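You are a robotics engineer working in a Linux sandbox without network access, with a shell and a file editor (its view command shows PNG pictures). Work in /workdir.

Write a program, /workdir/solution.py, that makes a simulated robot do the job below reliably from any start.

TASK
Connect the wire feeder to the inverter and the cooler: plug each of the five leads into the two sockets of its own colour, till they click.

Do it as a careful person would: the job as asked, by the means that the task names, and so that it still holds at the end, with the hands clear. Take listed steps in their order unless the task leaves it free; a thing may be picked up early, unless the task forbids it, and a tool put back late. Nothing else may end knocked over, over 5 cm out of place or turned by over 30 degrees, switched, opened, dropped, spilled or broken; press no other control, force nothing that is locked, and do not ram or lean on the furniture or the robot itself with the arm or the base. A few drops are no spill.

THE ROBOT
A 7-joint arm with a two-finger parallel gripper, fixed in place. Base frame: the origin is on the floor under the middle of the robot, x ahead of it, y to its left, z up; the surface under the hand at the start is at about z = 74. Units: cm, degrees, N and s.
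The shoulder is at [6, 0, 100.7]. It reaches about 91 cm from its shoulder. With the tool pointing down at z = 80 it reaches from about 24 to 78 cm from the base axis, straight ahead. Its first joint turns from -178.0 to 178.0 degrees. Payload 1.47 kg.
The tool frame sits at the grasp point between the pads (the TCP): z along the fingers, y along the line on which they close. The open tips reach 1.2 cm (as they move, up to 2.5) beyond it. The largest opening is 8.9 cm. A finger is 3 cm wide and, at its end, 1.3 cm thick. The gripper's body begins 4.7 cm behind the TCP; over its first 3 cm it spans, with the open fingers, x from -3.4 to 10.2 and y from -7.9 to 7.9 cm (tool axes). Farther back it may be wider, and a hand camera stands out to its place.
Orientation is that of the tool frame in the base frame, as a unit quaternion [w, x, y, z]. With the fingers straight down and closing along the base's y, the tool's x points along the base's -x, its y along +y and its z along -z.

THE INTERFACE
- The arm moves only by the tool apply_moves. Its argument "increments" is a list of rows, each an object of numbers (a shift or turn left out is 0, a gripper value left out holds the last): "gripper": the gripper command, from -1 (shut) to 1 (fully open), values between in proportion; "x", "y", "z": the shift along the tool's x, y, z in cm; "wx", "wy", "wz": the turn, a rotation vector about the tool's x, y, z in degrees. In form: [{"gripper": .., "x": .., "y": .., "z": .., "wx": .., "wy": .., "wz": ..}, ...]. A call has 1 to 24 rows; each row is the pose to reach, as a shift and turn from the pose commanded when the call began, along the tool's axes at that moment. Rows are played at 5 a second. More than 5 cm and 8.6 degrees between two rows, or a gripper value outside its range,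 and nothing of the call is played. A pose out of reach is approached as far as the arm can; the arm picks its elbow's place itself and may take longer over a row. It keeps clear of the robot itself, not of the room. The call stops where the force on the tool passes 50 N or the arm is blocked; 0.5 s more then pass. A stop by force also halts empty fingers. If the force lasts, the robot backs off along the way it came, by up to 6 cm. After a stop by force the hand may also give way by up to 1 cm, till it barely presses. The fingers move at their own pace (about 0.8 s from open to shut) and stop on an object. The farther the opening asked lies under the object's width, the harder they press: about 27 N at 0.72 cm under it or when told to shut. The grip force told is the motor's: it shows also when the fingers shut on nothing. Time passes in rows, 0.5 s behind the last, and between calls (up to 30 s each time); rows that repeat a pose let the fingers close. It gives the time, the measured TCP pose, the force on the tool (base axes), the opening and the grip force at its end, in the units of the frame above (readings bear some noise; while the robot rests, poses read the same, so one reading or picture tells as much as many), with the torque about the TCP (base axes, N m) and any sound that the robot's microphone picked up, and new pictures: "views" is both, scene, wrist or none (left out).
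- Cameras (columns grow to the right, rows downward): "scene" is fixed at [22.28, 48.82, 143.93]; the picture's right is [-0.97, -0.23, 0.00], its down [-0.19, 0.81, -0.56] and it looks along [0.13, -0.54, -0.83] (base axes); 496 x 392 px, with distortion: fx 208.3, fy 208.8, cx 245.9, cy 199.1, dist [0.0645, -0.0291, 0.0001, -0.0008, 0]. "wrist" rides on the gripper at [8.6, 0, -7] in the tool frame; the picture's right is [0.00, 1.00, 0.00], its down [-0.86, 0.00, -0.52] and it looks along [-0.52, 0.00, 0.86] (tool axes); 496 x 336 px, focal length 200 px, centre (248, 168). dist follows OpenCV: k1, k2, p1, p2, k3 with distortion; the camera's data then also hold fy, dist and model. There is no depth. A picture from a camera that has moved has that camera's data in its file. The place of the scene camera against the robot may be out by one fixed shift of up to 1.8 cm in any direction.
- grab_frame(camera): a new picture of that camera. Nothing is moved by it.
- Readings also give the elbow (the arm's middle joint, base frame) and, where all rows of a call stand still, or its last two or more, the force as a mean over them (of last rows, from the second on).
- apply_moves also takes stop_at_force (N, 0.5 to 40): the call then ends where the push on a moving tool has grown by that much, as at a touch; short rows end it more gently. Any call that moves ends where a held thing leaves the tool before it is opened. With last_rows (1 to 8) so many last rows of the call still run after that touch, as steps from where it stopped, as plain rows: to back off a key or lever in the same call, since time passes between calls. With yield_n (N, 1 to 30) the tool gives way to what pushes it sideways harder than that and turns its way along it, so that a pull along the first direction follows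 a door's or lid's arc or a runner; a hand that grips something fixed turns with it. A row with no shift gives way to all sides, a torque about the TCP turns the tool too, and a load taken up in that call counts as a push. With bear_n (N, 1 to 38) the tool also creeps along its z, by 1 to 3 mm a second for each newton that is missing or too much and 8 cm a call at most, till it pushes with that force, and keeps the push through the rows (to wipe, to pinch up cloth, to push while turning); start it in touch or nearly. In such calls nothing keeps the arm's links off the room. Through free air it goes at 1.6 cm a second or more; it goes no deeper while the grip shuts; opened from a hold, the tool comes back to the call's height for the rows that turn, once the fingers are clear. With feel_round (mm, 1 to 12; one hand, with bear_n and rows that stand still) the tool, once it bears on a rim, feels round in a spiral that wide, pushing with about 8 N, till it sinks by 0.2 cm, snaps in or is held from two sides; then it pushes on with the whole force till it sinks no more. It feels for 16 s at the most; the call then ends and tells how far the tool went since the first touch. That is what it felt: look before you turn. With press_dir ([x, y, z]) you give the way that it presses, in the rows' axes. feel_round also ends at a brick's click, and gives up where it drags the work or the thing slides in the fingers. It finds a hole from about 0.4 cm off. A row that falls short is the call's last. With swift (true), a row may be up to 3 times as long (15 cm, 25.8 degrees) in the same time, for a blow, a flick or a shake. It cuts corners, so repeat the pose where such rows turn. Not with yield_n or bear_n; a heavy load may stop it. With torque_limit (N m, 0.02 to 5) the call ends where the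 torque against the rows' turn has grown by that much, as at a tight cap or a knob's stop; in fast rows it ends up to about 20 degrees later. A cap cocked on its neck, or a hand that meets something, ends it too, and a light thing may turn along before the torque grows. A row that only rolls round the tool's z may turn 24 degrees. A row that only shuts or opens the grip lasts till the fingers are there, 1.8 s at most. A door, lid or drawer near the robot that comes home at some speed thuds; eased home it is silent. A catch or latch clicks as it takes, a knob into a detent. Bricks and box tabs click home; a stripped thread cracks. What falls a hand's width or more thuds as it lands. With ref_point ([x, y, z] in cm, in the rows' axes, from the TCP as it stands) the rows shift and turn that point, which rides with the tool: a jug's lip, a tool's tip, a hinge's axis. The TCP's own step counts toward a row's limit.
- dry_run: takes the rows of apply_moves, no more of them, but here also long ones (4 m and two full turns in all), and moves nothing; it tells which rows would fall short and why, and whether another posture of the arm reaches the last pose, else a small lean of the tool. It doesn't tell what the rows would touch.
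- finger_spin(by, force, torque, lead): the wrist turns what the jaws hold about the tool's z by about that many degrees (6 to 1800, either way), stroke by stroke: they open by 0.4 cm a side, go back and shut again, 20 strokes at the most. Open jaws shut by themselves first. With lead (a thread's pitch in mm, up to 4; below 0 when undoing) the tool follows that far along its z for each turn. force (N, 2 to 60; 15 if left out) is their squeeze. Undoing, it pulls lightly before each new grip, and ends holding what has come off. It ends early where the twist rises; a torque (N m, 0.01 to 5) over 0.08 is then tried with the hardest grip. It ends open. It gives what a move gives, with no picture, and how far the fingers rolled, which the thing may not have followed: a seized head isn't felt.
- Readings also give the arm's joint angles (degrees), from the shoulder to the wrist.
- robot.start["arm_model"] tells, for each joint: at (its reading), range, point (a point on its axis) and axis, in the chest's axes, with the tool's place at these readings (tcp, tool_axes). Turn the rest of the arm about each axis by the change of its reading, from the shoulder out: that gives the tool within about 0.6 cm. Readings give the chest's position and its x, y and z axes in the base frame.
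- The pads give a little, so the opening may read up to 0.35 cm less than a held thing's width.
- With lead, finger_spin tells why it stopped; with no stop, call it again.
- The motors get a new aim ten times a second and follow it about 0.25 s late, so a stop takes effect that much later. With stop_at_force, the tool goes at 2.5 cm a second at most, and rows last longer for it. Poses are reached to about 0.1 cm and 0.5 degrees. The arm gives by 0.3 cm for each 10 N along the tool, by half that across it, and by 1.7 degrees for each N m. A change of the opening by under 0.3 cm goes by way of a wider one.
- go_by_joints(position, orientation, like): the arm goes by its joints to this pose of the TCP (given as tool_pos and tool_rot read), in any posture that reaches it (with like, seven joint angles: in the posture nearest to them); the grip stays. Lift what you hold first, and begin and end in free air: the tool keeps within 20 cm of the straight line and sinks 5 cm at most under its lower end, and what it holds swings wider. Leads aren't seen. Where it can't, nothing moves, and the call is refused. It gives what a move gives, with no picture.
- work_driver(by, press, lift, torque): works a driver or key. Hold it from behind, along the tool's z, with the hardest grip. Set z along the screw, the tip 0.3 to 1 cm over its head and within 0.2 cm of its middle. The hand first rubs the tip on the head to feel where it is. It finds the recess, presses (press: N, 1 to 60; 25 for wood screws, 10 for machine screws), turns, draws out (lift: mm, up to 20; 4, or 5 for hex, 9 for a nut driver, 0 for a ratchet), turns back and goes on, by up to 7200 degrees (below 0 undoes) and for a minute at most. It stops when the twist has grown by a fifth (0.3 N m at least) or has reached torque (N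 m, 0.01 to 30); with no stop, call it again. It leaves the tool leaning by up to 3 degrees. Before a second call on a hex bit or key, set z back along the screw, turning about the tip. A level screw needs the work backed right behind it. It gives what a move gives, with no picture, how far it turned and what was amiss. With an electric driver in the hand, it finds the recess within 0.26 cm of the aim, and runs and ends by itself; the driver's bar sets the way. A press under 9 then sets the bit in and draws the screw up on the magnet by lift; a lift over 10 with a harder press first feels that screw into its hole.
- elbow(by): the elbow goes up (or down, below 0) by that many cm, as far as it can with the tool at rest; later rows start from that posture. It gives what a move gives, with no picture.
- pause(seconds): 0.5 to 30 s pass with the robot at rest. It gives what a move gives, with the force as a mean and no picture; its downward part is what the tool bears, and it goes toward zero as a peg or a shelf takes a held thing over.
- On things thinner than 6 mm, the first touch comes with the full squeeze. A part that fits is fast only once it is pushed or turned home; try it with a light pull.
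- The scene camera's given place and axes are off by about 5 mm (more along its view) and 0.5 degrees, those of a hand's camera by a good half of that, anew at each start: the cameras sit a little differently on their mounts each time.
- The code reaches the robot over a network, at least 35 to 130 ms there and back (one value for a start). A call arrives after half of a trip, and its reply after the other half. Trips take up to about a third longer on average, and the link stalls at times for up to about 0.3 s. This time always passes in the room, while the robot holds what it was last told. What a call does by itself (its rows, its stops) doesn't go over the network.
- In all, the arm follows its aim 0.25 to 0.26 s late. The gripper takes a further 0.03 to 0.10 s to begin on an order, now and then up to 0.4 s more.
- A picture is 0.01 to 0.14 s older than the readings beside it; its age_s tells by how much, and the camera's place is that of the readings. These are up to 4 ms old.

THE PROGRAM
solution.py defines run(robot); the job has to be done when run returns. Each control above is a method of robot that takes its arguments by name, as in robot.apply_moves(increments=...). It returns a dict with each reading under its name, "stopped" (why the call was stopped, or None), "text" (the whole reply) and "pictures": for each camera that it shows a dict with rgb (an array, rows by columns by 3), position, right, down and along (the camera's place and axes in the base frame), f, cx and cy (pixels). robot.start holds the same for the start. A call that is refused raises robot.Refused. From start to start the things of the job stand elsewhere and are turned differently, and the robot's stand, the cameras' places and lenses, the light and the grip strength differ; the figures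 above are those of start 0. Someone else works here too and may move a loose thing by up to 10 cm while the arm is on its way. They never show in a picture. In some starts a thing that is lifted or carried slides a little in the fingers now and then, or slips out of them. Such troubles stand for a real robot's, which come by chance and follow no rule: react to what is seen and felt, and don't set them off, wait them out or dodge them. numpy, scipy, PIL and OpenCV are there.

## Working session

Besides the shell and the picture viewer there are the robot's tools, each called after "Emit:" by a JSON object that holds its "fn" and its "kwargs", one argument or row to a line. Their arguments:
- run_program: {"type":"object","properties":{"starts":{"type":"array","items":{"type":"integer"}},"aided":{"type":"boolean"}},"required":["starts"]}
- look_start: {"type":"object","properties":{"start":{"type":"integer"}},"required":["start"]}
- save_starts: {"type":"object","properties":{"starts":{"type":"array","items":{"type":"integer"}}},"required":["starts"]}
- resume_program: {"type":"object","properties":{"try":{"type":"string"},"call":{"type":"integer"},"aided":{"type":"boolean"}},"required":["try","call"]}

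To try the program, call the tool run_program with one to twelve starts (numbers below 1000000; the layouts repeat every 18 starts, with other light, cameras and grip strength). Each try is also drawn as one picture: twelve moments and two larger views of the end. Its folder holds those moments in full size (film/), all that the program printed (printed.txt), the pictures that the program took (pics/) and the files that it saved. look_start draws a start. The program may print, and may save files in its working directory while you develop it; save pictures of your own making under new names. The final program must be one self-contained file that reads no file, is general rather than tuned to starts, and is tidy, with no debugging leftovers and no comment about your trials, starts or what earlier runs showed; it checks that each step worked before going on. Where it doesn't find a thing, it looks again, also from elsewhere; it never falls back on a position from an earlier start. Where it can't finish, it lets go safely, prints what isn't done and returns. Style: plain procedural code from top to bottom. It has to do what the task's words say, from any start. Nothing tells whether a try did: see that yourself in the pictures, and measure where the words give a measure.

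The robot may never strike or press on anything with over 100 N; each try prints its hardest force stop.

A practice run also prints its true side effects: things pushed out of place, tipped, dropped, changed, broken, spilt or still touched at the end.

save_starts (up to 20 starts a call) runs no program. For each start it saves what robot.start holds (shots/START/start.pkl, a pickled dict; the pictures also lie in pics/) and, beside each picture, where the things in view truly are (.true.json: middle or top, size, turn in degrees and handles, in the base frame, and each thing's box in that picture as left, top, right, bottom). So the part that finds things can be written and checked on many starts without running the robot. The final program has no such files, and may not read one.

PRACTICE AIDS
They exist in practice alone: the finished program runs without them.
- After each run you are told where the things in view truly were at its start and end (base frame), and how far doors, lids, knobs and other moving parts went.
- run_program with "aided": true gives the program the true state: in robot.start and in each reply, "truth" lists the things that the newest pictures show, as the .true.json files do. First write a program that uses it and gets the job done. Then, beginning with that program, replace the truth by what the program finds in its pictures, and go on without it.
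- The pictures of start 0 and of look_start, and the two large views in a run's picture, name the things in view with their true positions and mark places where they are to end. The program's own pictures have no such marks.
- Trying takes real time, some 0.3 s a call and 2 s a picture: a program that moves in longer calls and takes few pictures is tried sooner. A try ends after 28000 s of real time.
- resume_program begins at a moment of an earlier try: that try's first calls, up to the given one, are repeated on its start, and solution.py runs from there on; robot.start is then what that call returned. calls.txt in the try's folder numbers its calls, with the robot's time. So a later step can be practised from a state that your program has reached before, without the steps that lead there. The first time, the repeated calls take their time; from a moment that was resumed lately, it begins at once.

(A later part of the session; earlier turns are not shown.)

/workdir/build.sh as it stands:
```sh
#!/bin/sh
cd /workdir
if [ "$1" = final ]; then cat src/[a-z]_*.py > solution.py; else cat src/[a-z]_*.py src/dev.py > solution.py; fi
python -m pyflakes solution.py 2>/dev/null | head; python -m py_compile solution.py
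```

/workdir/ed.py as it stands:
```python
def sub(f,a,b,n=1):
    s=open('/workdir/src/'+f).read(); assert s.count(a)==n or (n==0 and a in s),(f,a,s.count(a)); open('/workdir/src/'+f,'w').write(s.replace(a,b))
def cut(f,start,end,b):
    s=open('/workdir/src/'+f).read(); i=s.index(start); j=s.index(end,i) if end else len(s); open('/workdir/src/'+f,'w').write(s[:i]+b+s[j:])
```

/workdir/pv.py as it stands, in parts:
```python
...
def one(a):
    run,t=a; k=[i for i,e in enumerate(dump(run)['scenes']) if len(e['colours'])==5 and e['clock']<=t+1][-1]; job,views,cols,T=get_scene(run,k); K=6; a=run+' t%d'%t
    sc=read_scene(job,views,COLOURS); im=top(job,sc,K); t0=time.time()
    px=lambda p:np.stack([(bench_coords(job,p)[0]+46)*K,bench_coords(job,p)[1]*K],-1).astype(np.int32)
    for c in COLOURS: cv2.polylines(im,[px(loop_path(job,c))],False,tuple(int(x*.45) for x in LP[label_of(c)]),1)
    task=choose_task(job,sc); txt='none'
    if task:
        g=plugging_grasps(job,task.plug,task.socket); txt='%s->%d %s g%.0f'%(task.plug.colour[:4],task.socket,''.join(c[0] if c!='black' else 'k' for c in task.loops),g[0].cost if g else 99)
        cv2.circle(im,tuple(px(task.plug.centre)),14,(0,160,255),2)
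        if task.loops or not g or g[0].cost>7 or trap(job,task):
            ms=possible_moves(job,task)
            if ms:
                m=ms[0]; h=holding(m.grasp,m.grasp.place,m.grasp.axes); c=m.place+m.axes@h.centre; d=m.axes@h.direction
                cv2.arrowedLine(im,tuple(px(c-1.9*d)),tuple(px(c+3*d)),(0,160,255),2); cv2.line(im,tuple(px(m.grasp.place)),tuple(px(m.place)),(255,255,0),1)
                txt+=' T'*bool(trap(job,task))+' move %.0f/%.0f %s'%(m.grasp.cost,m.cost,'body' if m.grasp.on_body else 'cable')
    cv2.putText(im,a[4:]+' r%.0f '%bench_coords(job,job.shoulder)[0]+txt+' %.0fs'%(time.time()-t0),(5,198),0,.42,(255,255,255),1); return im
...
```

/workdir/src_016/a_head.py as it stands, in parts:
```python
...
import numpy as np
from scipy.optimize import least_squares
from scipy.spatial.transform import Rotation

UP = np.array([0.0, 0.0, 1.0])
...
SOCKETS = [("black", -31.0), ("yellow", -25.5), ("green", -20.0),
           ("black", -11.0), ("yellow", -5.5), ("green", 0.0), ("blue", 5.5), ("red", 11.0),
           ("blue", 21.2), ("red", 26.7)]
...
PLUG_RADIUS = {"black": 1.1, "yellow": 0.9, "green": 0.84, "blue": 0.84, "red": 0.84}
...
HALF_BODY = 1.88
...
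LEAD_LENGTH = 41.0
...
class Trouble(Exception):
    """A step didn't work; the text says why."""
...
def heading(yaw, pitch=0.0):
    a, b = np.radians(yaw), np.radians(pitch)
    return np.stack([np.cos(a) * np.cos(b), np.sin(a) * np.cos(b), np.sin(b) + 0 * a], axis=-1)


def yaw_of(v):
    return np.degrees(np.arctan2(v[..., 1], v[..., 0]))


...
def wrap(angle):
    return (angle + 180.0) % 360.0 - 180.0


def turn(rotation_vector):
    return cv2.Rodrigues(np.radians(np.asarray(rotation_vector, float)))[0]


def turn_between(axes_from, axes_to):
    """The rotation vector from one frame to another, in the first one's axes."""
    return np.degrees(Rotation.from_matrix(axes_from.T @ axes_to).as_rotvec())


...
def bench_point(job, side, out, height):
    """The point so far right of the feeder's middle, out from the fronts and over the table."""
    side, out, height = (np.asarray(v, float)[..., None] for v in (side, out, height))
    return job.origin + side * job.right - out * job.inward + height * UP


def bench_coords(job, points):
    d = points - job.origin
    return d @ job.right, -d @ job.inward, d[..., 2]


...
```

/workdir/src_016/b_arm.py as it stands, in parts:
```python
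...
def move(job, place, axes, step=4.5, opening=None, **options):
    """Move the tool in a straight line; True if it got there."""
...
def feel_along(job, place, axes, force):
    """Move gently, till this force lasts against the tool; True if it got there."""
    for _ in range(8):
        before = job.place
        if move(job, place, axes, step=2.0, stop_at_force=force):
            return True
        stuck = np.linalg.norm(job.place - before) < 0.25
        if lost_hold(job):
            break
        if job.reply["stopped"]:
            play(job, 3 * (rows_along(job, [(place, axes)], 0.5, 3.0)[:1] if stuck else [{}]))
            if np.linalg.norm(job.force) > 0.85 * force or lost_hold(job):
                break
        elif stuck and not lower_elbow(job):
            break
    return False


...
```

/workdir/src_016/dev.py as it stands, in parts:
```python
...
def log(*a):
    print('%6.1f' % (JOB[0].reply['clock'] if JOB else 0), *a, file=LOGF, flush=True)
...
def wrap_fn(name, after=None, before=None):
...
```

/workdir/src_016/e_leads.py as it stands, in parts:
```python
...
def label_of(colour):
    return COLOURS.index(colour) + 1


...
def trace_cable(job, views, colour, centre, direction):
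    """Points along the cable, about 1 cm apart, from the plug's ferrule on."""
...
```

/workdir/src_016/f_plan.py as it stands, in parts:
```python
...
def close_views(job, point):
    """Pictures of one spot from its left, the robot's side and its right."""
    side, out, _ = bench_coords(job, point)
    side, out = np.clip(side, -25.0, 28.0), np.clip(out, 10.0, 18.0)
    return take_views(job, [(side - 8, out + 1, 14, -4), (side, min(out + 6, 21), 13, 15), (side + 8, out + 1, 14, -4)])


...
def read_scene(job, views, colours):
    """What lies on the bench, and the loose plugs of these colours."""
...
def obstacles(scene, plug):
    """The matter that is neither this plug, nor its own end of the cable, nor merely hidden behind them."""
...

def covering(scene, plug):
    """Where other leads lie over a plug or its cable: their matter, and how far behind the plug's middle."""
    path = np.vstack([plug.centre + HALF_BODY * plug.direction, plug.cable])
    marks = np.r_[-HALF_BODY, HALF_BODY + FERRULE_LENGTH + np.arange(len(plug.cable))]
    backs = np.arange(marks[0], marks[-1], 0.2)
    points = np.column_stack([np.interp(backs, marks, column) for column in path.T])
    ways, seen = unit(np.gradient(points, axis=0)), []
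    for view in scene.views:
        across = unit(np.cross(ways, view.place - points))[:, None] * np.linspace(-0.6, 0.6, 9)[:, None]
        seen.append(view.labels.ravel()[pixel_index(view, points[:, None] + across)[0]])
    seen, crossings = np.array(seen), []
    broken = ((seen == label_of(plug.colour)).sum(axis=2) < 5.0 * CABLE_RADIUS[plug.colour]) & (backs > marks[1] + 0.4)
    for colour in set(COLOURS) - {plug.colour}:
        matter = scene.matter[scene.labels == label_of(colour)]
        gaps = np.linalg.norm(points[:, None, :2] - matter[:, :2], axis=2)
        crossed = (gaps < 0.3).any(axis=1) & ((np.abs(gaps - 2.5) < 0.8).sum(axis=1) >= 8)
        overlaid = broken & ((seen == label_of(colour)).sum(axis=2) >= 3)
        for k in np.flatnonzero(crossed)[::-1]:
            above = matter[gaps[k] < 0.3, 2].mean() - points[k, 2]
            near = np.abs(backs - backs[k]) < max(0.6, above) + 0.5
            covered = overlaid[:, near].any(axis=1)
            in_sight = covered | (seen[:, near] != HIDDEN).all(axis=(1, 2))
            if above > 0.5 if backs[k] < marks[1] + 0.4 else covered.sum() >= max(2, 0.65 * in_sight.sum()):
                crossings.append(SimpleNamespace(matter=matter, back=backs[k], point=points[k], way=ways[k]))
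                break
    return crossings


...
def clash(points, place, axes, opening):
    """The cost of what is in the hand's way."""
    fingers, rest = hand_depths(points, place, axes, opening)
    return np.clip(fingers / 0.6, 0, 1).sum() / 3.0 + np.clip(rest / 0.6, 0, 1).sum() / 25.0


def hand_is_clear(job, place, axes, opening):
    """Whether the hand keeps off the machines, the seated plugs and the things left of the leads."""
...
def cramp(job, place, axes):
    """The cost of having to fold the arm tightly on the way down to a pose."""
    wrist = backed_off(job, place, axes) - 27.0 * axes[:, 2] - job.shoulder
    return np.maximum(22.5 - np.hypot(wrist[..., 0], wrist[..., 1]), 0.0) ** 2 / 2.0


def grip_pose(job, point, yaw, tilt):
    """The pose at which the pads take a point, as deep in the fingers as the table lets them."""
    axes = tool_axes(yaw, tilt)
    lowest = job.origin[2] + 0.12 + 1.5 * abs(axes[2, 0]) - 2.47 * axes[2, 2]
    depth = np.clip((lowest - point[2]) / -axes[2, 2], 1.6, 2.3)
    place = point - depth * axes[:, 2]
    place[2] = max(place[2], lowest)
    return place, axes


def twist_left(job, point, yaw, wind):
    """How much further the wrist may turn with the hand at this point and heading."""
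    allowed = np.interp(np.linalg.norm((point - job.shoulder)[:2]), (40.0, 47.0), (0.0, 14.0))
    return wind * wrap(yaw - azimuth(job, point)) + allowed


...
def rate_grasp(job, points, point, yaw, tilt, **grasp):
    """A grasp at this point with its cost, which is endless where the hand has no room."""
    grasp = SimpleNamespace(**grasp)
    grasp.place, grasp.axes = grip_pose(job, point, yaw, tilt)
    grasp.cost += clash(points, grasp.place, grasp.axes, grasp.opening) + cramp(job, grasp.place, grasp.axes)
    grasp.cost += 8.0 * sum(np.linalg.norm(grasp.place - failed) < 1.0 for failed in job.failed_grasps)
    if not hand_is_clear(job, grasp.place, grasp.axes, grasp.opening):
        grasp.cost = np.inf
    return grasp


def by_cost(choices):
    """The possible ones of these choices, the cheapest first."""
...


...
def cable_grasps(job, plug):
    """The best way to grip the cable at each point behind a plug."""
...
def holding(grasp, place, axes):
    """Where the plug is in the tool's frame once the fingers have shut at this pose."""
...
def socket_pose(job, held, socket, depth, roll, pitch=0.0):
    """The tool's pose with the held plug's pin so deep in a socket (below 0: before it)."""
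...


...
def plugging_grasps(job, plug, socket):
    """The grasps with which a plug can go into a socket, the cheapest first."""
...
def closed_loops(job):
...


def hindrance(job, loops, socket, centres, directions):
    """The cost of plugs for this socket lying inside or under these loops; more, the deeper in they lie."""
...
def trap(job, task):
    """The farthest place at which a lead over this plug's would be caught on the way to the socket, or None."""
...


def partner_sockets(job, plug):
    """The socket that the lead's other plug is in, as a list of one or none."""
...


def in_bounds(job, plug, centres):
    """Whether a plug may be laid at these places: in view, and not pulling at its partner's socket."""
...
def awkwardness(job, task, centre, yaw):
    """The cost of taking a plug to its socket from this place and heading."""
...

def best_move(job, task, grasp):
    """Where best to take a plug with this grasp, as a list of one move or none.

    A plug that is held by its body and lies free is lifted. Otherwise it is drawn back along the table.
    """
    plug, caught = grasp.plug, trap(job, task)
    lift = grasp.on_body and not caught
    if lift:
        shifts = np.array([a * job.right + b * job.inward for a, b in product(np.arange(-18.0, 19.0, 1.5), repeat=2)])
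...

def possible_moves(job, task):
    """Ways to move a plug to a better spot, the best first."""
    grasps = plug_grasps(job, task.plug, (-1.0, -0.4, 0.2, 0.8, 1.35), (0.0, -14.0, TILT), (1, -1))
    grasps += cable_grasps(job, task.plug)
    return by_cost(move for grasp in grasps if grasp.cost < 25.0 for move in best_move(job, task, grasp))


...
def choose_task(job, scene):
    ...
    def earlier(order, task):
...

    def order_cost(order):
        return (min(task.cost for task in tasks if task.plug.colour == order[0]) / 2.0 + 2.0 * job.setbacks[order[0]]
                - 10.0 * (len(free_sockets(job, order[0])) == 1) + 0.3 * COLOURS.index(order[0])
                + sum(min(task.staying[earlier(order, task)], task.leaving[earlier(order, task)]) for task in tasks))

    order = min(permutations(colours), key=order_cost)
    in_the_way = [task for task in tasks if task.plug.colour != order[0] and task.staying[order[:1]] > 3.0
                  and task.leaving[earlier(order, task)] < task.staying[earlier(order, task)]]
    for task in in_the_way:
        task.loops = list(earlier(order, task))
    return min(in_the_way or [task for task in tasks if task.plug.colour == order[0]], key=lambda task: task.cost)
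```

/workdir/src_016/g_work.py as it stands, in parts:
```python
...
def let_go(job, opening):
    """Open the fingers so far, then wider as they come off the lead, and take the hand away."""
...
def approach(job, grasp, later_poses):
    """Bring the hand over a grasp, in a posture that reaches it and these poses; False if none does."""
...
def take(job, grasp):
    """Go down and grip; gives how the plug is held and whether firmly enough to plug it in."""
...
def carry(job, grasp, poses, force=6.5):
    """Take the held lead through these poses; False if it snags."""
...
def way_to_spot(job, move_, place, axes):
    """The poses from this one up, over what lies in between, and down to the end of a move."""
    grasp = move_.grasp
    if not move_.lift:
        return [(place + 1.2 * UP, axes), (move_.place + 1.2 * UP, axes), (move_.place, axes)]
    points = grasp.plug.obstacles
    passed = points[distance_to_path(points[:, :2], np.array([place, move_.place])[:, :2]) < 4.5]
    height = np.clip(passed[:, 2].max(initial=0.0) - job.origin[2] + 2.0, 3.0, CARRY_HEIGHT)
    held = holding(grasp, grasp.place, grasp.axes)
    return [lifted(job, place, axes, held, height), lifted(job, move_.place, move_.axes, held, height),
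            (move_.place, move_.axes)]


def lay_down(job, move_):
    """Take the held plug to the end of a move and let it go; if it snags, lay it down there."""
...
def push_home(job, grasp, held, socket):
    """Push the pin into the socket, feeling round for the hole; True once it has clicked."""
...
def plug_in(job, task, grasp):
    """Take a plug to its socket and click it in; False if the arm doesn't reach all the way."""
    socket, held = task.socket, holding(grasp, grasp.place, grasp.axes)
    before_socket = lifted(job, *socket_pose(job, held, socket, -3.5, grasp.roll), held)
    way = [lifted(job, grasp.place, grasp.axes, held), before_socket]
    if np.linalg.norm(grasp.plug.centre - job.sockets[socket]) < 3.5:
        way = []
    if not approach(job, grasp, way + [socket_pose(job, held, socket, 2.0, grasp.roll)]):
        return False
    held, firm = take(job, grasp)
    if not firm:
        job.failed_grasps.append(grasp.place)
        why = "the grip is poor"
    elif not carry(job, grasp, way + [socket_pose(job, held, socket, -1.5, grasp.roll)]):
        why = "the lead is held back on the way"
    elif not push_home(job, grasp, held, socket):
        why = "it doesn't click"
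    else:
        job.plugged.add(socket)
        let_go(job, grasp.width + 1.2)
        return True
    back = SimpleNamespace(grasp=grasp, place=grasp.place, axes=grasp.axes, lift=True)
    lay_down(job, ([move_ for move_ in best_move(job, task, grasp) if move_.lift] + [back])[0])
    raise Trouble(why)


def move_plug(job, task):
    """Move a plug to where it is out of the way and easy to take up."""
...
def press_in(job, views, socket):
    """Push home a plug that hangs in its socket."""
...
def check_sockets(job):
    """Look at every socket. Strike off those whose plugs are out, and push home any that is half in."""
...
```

View /workdir/tmp/a.png

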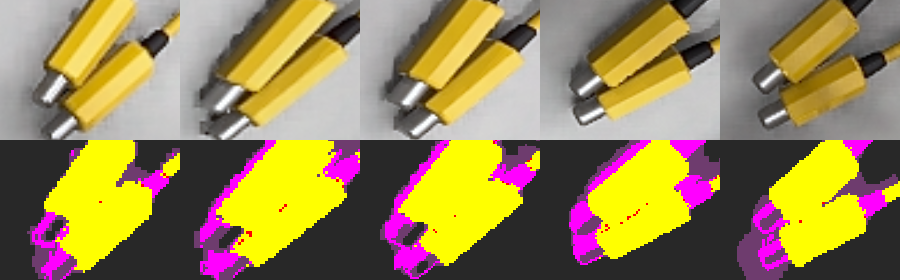

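```bash
cd /workdir && cat ed.py && cat > tmp/e1.py <<'EOF'
from ed import *
sub('src/a_head.py','from scipy.optimize import least_squares\n','from scipy.optimize import least_squares\nfrom scipy.spatial import cKDTree\n')
sub('src/a_head.py','''def turn_between(''','''def swung(vectors, yaws):
    """Vectors turned about the vertical by each of these angles."""
    return np.array([vectors @ turn(yaw * UP).T for yaw in yaws])


def turn_between(''')
sub('src/b_arm.py','''    for _ in range(8):
        before = job.place
        if move(job, place, axes, step=2.0, stop_at_force=force):
            return True''','''    for count in range(8):
        before, borne = job.place, np.linalg.norm(job.force) if count else 0.0
        if move(job, place, axes, step=2.0, stop_at_force=max(force - 0.7 * borne, 2.5)):
            return True''')
F='src/f_plan.py'
sub(F,'''def covering(scene, plug):''','''def strands(points):
    """Those points that form long runs, as a lead does and a ferrule, a pin or a shadow doesn't."""
    if not len(points):
        return points
    cells = tuple(((points[:, :2] - points[:, :2].min(axis=0)) / 0.6).astype(int).T)
    image = np.zeros(np.max(cells, axis=1) + 1, np.uint8)
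    image[cells] = 1
    _, parts, boxes, _ = cv2.connectedComponentsWithStats(image)
    return points[(0.6 * np.hypot(boxes[:, 2], boxes[:, 3]) > 9.5)[parts[cells]]]


def covering(scene, plug):''')
sub(F,'''        matter = scene.matter[scene.labels == label_of(colour)]
''','''        matter = strands(scene.matter[scene.labels == label_of(colour)])
''')
sub(F,'''        crossed = (gaps < 0.3).any(axis=1) & ((np.abs(gaps - 2.5) < 0.8).sum(axis=1) >= 8)
''','')
sub(F,'np.flatnonzero(crossed)[::-1]','np.flatnonzero((gaps < 0.3).any(axis=1))[::-1]')
sub(F,'job.origin[2] + 0.12 + 1.5','job.origin[2] + 0.16 + 1.5')
sub(F,'''    grasp.cost += clash(points, grasp.place, grasp.axes, grasp.opening) + cramp(job, grasp.place, grasp.axes)
''','''    grasp.cost += clash(points, grasp.place, grasp.axes, grasp.opening)
    grasp.cost += 2.5 * np.log1p(cramp(job, grasp.place, grasp.axes) / 2.5)
''')
cut(F,'def best_move(','def possible_moves(','''def tether(job, grasp, socket, centres):
    """For a plug whose partner is in this socket: how it turns when laid at these places, and their costs.

    It points away from the bend in its lead, and springs back unless it lies well to one side of the socket.
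    """
    plug, bend = grasp.plug, job.sockets[socket] - 20.0 * job.inward
    turns = np.clip(wrap(yaw_of(centres - bend) - yaw_of(plug.centre - bend)), -70.0, 70.0)
    side, out, _ = bench_coords(job, centres)
    lacking = np.interp(out, (4, 8, 17, 22, 26), (17, 15, 14, 10, 8)) - np.abs(side - SOCKETS[socket][1])
    grips = np.vstack([centres + swung(grasp.place - plug.centre, turns), grasp.place])
    to_socket = job.sockets[socket] - HALF_BODY * job.inward - grips
    needed = np.linalg.norm(to_socket, axis=1) + np.abs(wrap(yaw_of(to_socket) - grasp.backward - np.r_[turns, 0])) / 19
    taut = needed[:-1] > max(LEAD_LENGTH - 2.5 - grasp.back, needed[-1])
    return turns, (lacking > 0) * (6.0 + 0.6 * lacking) + 40.0 * taut


def still_caught(grasp, cover, centres, turns):
    """The cost of a plug being still under a lead after it has been drawn to these places."""
    plug = grasp.plug
    path = np.vstack([np.outer(np.arange(-2.0, 4.0), plug.direction),
                      plug.cable[:max(int(cover.back), int(grasp.back), 1)] - plug.centre])
    gaps = cKDTree(cover.matter[:, :2]).query((centres[:, None] + swung(path, turns))[..., :2])[0]
    return (gaps.min(axis=1) < 2.0) * (12.0 + 0.8 * np.maximum(3.5 - (centres - cover.point) @ cover.way, 0.0))


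def best_move(job, task, grasp, lift):
    """Where best to lift a plug to with this grasp, or to draw it along the table: a list of one move or none."""
    plug, cover = grasp.plug, trap(job, task)
    shifts = bench_point(job, *np.mgrid[-18:19:1.5, -18:19:1.5].reshape(2, -1), 0.0) - job.origin
    lengths, centres = np.linalg.norm(shifts, axis=1), plug.centre + shifts
    costs = np.abs(lengths - 3.0) / 5 + 40.0 * (~in_bounds(job, plug, centres) | (lengths < 2.0))
    turns = np.full(len(shifts), lift * np.clip(wrap(job.yaw - yaw_of(plug.direction)), -25.0, 25.0))
    if lift:
        centres[:, 2] = job.origin[2] + PLUG_RADIUS[plug.colour]
        costs += 16.0 * bool(cover)
    else:
        costs += np.maximum(-shifts @ heading(grasp.backward), 0.0) * (0.5 + grasp.back / 10) + 40.0 * (lengths > 14.0)
    for socket in partner_sockets(job, plug):
        turns, tethered = tether(job, grasp, socket, centres)
        costs += tethered
    yaws = yaw_of(plug.direction) + turns
    hindered = hindrance(job, closed_loops(job) + task.loops, task.socket, centres, heading(yaws))
    if cover and not lift:
        hindered = np.maximum(hindered, still_caught(grasp, cover, centres, turns))
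    costs += hindered + np.abs(wrap(yaws - job.yaw)) / 30
    held, best = holding(grasp, grasp.place, grasp.axes), SimpleNamespace(cost=np.inf)
    for k in np.argsort(costs)[:300]:
        if grasp.cost + costs[k] >= best.cost or costs[k] >= 40.0:
            break
        axes = turn(turns[k] * UP) @ grasp.axes
        place = centres[k] - axes @ held.centre
        if (-6.0 < twist_left(job, place, yaw_of(axes[:, 1]) - 90.0, grasp.wind) < 150.0
                and hand_is_clear(job, place, axes, grasp.opening)):
            passed = [(place, axes)] if lift else [
                (grasp.place + part * (place - grasp.place) + 1.2 * UP, turn(part * turns[k] * UP) @ grasp.axes)
                for part in (0.25, 0.5, 0.75, 1.0)]
            cost = (grasp.cost + costs[k] + awkwardness(job, task, centres[k], yaws[k]) + cramp(job, place, axes)
                    + max(clash(plug.obstacles, *pose, grasp.opening) for pose in passed) / 2)
            if cost < best.cost:
                best = SimpleNamespace(cost=cost, grasp=grasp, place=place, axes=axes, lift=lift)
    return by_cost([best])


''')
sub(F,'''    grasps += cable_grasps(job, task.plug)
    return by_cost(move for grasp in grasps if grasp.cost < 25.0 for move in best_move(job, task, grasp))
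''','''    ways = [(grasp, True) for grasp in grasps]
    ways += [(grasp, False) for grasp in cable_grasps(job, task.plug) + grasps * bool(trap(job, task))]
    return by_cost(move for grasp, lift in ways if grasp.cost < 20.0 for move in best_move(job, task, grasp, lift))
''')
sub(F,'''    for task in in_the_way:
        task.loops = list(earlier(order, task))
    return min(in_the_way or [task for task in tasks if task.plug.colour == order[0]], key=lambda task: task.cost)
''','''    first = min((task for task in tasks if task.plug.colour == order[0]), key=lambda task: task.cost)
    finishing = first.cost < 8.0 and partner_sockets(job, first.plug)
    for task in by_cost(in_the_way):
        task.loops = list(earlier(order, task))
        if any(move.cost < (6.0 * move.lift if finishing else 22.0) for move in possible_moves(job, task)[:1]):
            return task
    return first
''')
G='src/g_work.py'
sub(G,'[(place + 1.2 * UP, axes), (move_.place + 1.2 * UP, axes), (move_.place, axes)]','[(place + 1.2 * UP, axes), (move_.place + 1.2 * UP, move_.axes), (move_.place, move_.axes)]')
sub(G,'''    if np.linalg.norm(grasp.plug.centre - job.sockets[socket]) < 3.5:
        way = []
''','''    if task.hanging:
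        way = []
''')
sub(G,'''    if not firm:
        job.failed_grasps.append(grasp.place)
        why = "the grip is poor"
    elif not carry(job, grasp, way + [socket_pose(job, held, socket, -1.5, grasp.roll)]):
        why = "the lead is held back on the way"
    elif not push_home(job, grasp, held, socket):
        why = "it doesn't click"
    else:
        job.plugged.add(socket)
        let_go(job, grasp.width + 1.2)
        return True
    back = SimpleNamespace(grasp=grasp, place=grasp.place, axes=grasp.axes, lift=True)
    lay_down(job, ([move_ for move_ in best_move(job, task, grasp) if move_.lift] + [back])[0])
''','''    if not firm:
        job.failed_grasps.append(grasp.place)
        why = "the grip is poor"
    elif not carry(job, grasp, way + [socket_pose(job, held, socket, -1.5, grasp.roll)]):
        why = "the lead is held back on the way"
    elif not push_home(job, grasp, held, socket):
        why = "it doesn't click"
    else:
        job.plugged.add(socket)
        let_go(job, grasp.width + 1.2)
        return True
    back = SimpleNamespace(grasp=grasp, place=grasp.place, axes=grasp.axes, lift=True)
    lay_down(job, (best_move(job, task, grasp, True) + [back])[0])
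''')
EOF
python3 tmp/e1.py && sed -n '/^def plug_in/,$p' src/g_work.py | head -5
```

```text
def sub(f,a,b,n=1):
    s=open('/workdir/src/'+f).read(); assert s.count(a)==n or (n==0 and a in s),(f,a,s.count(a)); open('/workdir/src/'+f,'w').write(s.replace(a,b))
def cut(f,start,end,b):
    s=open('/workdir/src/'+f).read(); i=s.index(start); j=s.index(end,i) if end else len(s); open('/workdir/src/'+f,'w').write(s[:i]+b+s[j:])Traceback (most recent call last):
  File "/workdir/tmp/e1.py", line 2, in <module>
    sub('src/a_head.py','from scipy.optimize import least_squares\n','from scipy.optimize import least_squares\nfrom scipy.spatial import cKDTree\n')
    ~~~^^^^^^^^^^^^^^^^^^^^^^^^^^^^^^^^^^^^^^^^^^^^^^^^^^^^^^^^^^^^^^^^^^^^^^^^^^^^^^^^^^^^^^^^^^^^^^^^^^^^^^^^^^^^^^^^^^^^^^^^^^^^^^^^^^^^^^^^^^^^^^
  File "/workdir/ed.py", line 2, in sub
    s=open('/workdir/src/'+f).read(); assert s.count(a)==n or (n==0 and a in s),(f,a,s.count(a)); open('/workdir/src/'+f,'w').write(s.replace(a,b))
      ~~~~^^^^^^^^^^^^^^^^^^^
FileNotFoundError: [Errno 2] No such file or directory: '/workdir/src/src/a_head.py'
```

```bash
cd /workdir && sed -i "s#'src/#'#g" tmp/e1.py && python3 - <<'EOF'
s=open('/workdir/tmp/e1.py').read()
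s=s.replace("""sub(G,'''    if np.linalg.norm(grasp.plug.centre - job.sockets[socket]) < 3.5:
        way = []
''','''    if task.hanging:
        way = []
''')""","""sub(G,'''    if np.linalg.norm(grasp.plug.centre - job.sockets[socket]) < 3.5:
        way = []
''','''    if np.linalg.norm(grasp.plug.centre - job.sockets[socket]) < 4.5:
        way = []
''')""")
s=s.replace("""    elif not carry(job, grasp, way + [socket_pose(job, held, socket, -1.5, grasp.roll)]):
        why = "the lead is held back on the way"
    elif not push_home(job, grasp, held, socket):
        why = "it doesn't click"
    else:
        job.plugged.add(socket)
        let_go(job, grasp.width + 1.2)
        return True
    back = SimpleNamespace(grasp=grasp, place=grasp.place, axes=grasp.axes, lift=True)
    lay_down(job, (best""","""    elif not carry(job, grasp, way + [socket_pose(job, held, socket, -1.5, grasp.roll)], 6.5 if way else 16.0):
        why = "the lead is held back on the way"
    elif not push_home(job, grasp, held, socket):
        why = "it doesn't click"
    else:
        job.plugged.add(socket)
        let_go(job, grasp.width + 1.2)
        return True
    back = SimpleNamespace(grasp=grasp, place=grasp.place, axes=grasp.axes, lift=True)
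    lay_down(job, (best""")
s+='''
sub(G,'def carry(job, grasp, poses, force=6.5):','def carry(job, grasp, poses, force):')
cut(G,'def move_plug(','def check_sockets(',\'\'\'def move_plug(job, moves):
    """Move a plug to where it is out of the way and easy to take up, by the best move that is within reach."""
    for move_ in moves[:3]:
        grasp = move_.grasp
        if approach(job, grasp, way_to_spot(job, move_, grasp.place, grasp.axes)):
            take(job, grasp)
            return lay_down(job, move_)
        job.failed_grasps.append(grasp.place)
    raise Trouble("the hand can't get at it")


def work_on(job, views, task):
    """Look closely at a plug, then plug it in or, if it lies badly and that can be helped, move it."""
    colour = task.plug.colour
    scene = read_scene(job, views + close_views(job, task.plug.centre), [colour])
    again = [plug for plug in scene.plugs[colour] if np.linalg.norm(plug.centre - task.plug.centre) < 2.0]
    if again:
        task.plug = again[0]
    elif job.setbacks[colour] < 3:
        raise Trouble("it isn't there at a closer look")
    moves = possible_moves(job, task)
    if again and not task.loops:
        limit = np.clip(moves[0].cost - 6.0 if moves else np.inf, 7.0, 16.0) + 3.0 * job.put_off[colour]
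        for grasp in plugging_grasps(job, task.plug, task.socket):
            if grasp.cost + 12.0 * bool(trap(job, task)) < limit and plug_in(job, task, grasp):
                job.setbacks[colour] = job.put_off[colour] = 0
                return
        job.put_off[colour] += 1
    job.moves[colour] += 1
    move_plug(job, moves)


def plug_in_anew(job, views, socket, extent):
    """Draw back a plug that hangs in its socket and stands out so far, and click it in."""
    colour = SOCKETS[socket][0]
    slipped = np.clip(extent - 1.4 - 2.0 * PLUG_RADIUS[colour], 0.0, 2.0)
    plug = SimpleNamespace(colour=colour, direction=job.inward, covers=[],
                           centre=job.sockets[socket] - (HALF_BODY + slipped) * job.inward)
    plug.cable = trace_cable(job, views, colour, plug.centre, plug.direction)
    plug.obstacles = obstacles(read_scene(job, views, []), plug)
    task = SimpleNamespace(plug=plug, socket=socket, loops=[])
    return any(plug_in(job, task, grasp) for grasp in plugging_grasps(job, plug, socket))


\'\'\')
sub(G,'press_in(job, views, int(socket))','plug_in_anew(job, views, int(socket), extents[socket])')
sub(G,'Strike off those whose plugs are out, and push home any that is half in.','Strike off those whose plugs are out, and redo any that is half in.')
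sub('dev.py',"wrap_fn('press_in', before=lambda job, views, s: log('  PRESS', s))","wrap_fn('plug_in_anew', before=lambda job, views, s, e: log('  PRESS', s))")
sub('dev.py',"""wrap_fn('possible_moves', lambda ms, job, task: log(""","""wrap_fn('move_plug', before=lambda job, ms: log(""")
'''
open('/workdir/tmp/e1.py','w').write(s)
EOF
PYTHONPATH=. python3 tmp/e1.py && ./build.sh && export OMP_NUM_THREADS=1 && sed -i 's/if task.loops or not g or g\[0\].cost>7 or trap(job,task):/if 1:/' pv.py && python3 pv.py 016_start1 1086 1164 1266 1725 2810 016_start0 1387 1448 1510 016_start2 942 1220 016_start7 837 1524 016_start17 755 016_start9 652 1423
```

```text
(no output)
```

View /workdir/tmp/a.png

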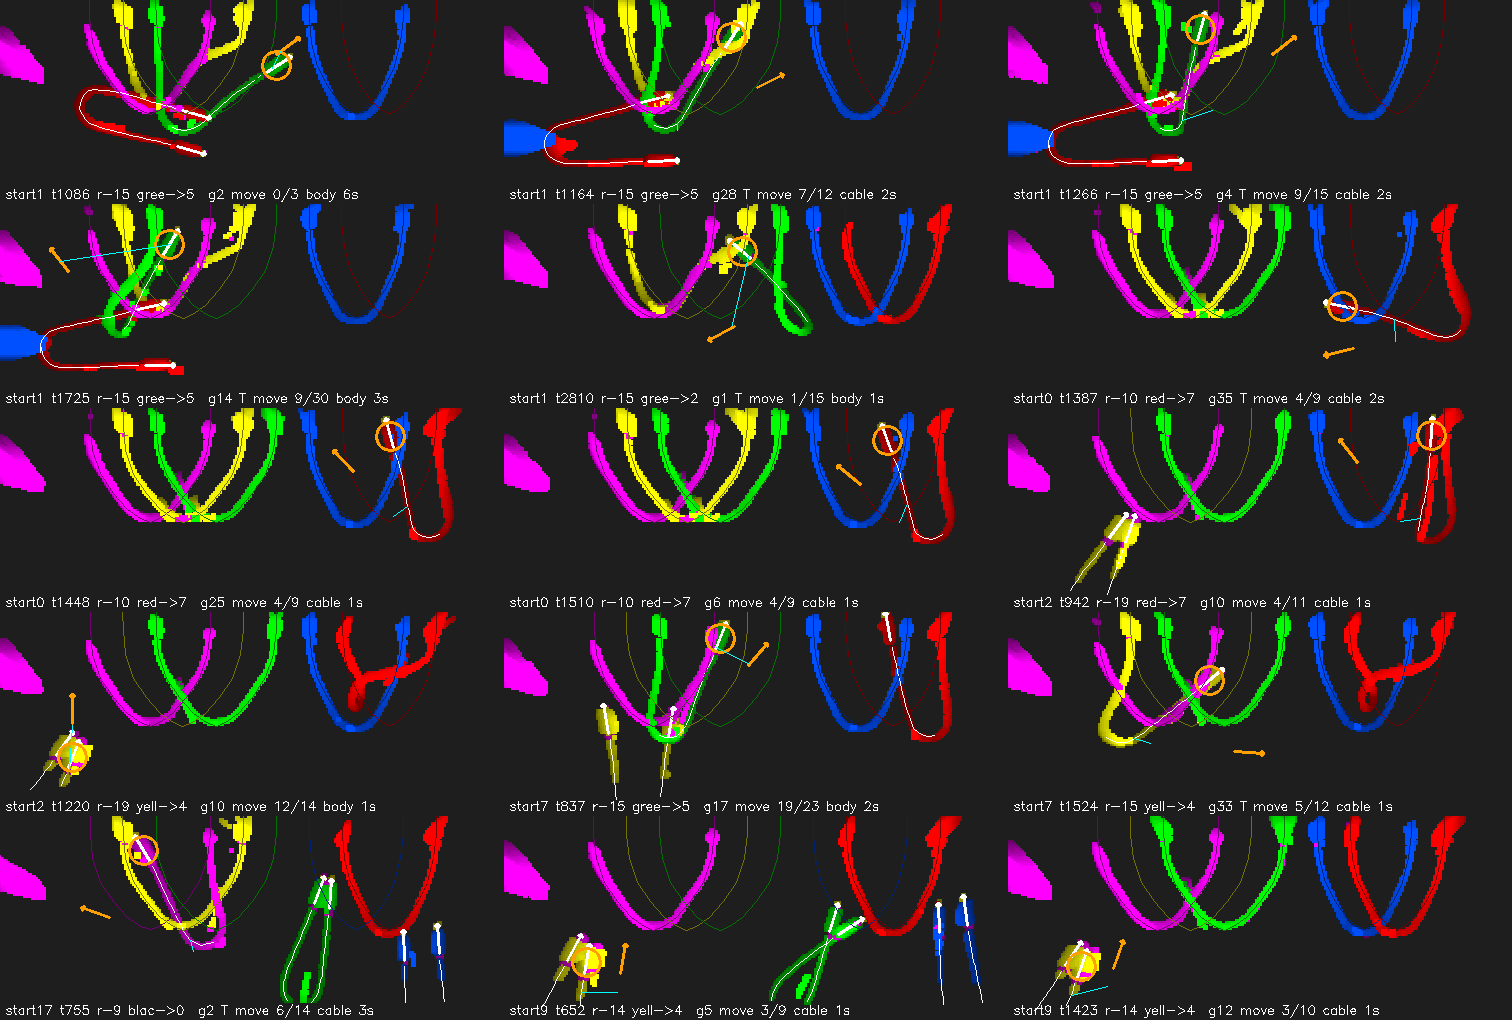

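```bash
cd /workdir && ./build.sh && rm -rf src_017 && cp -r src src_017
```

```text
(no output)
```

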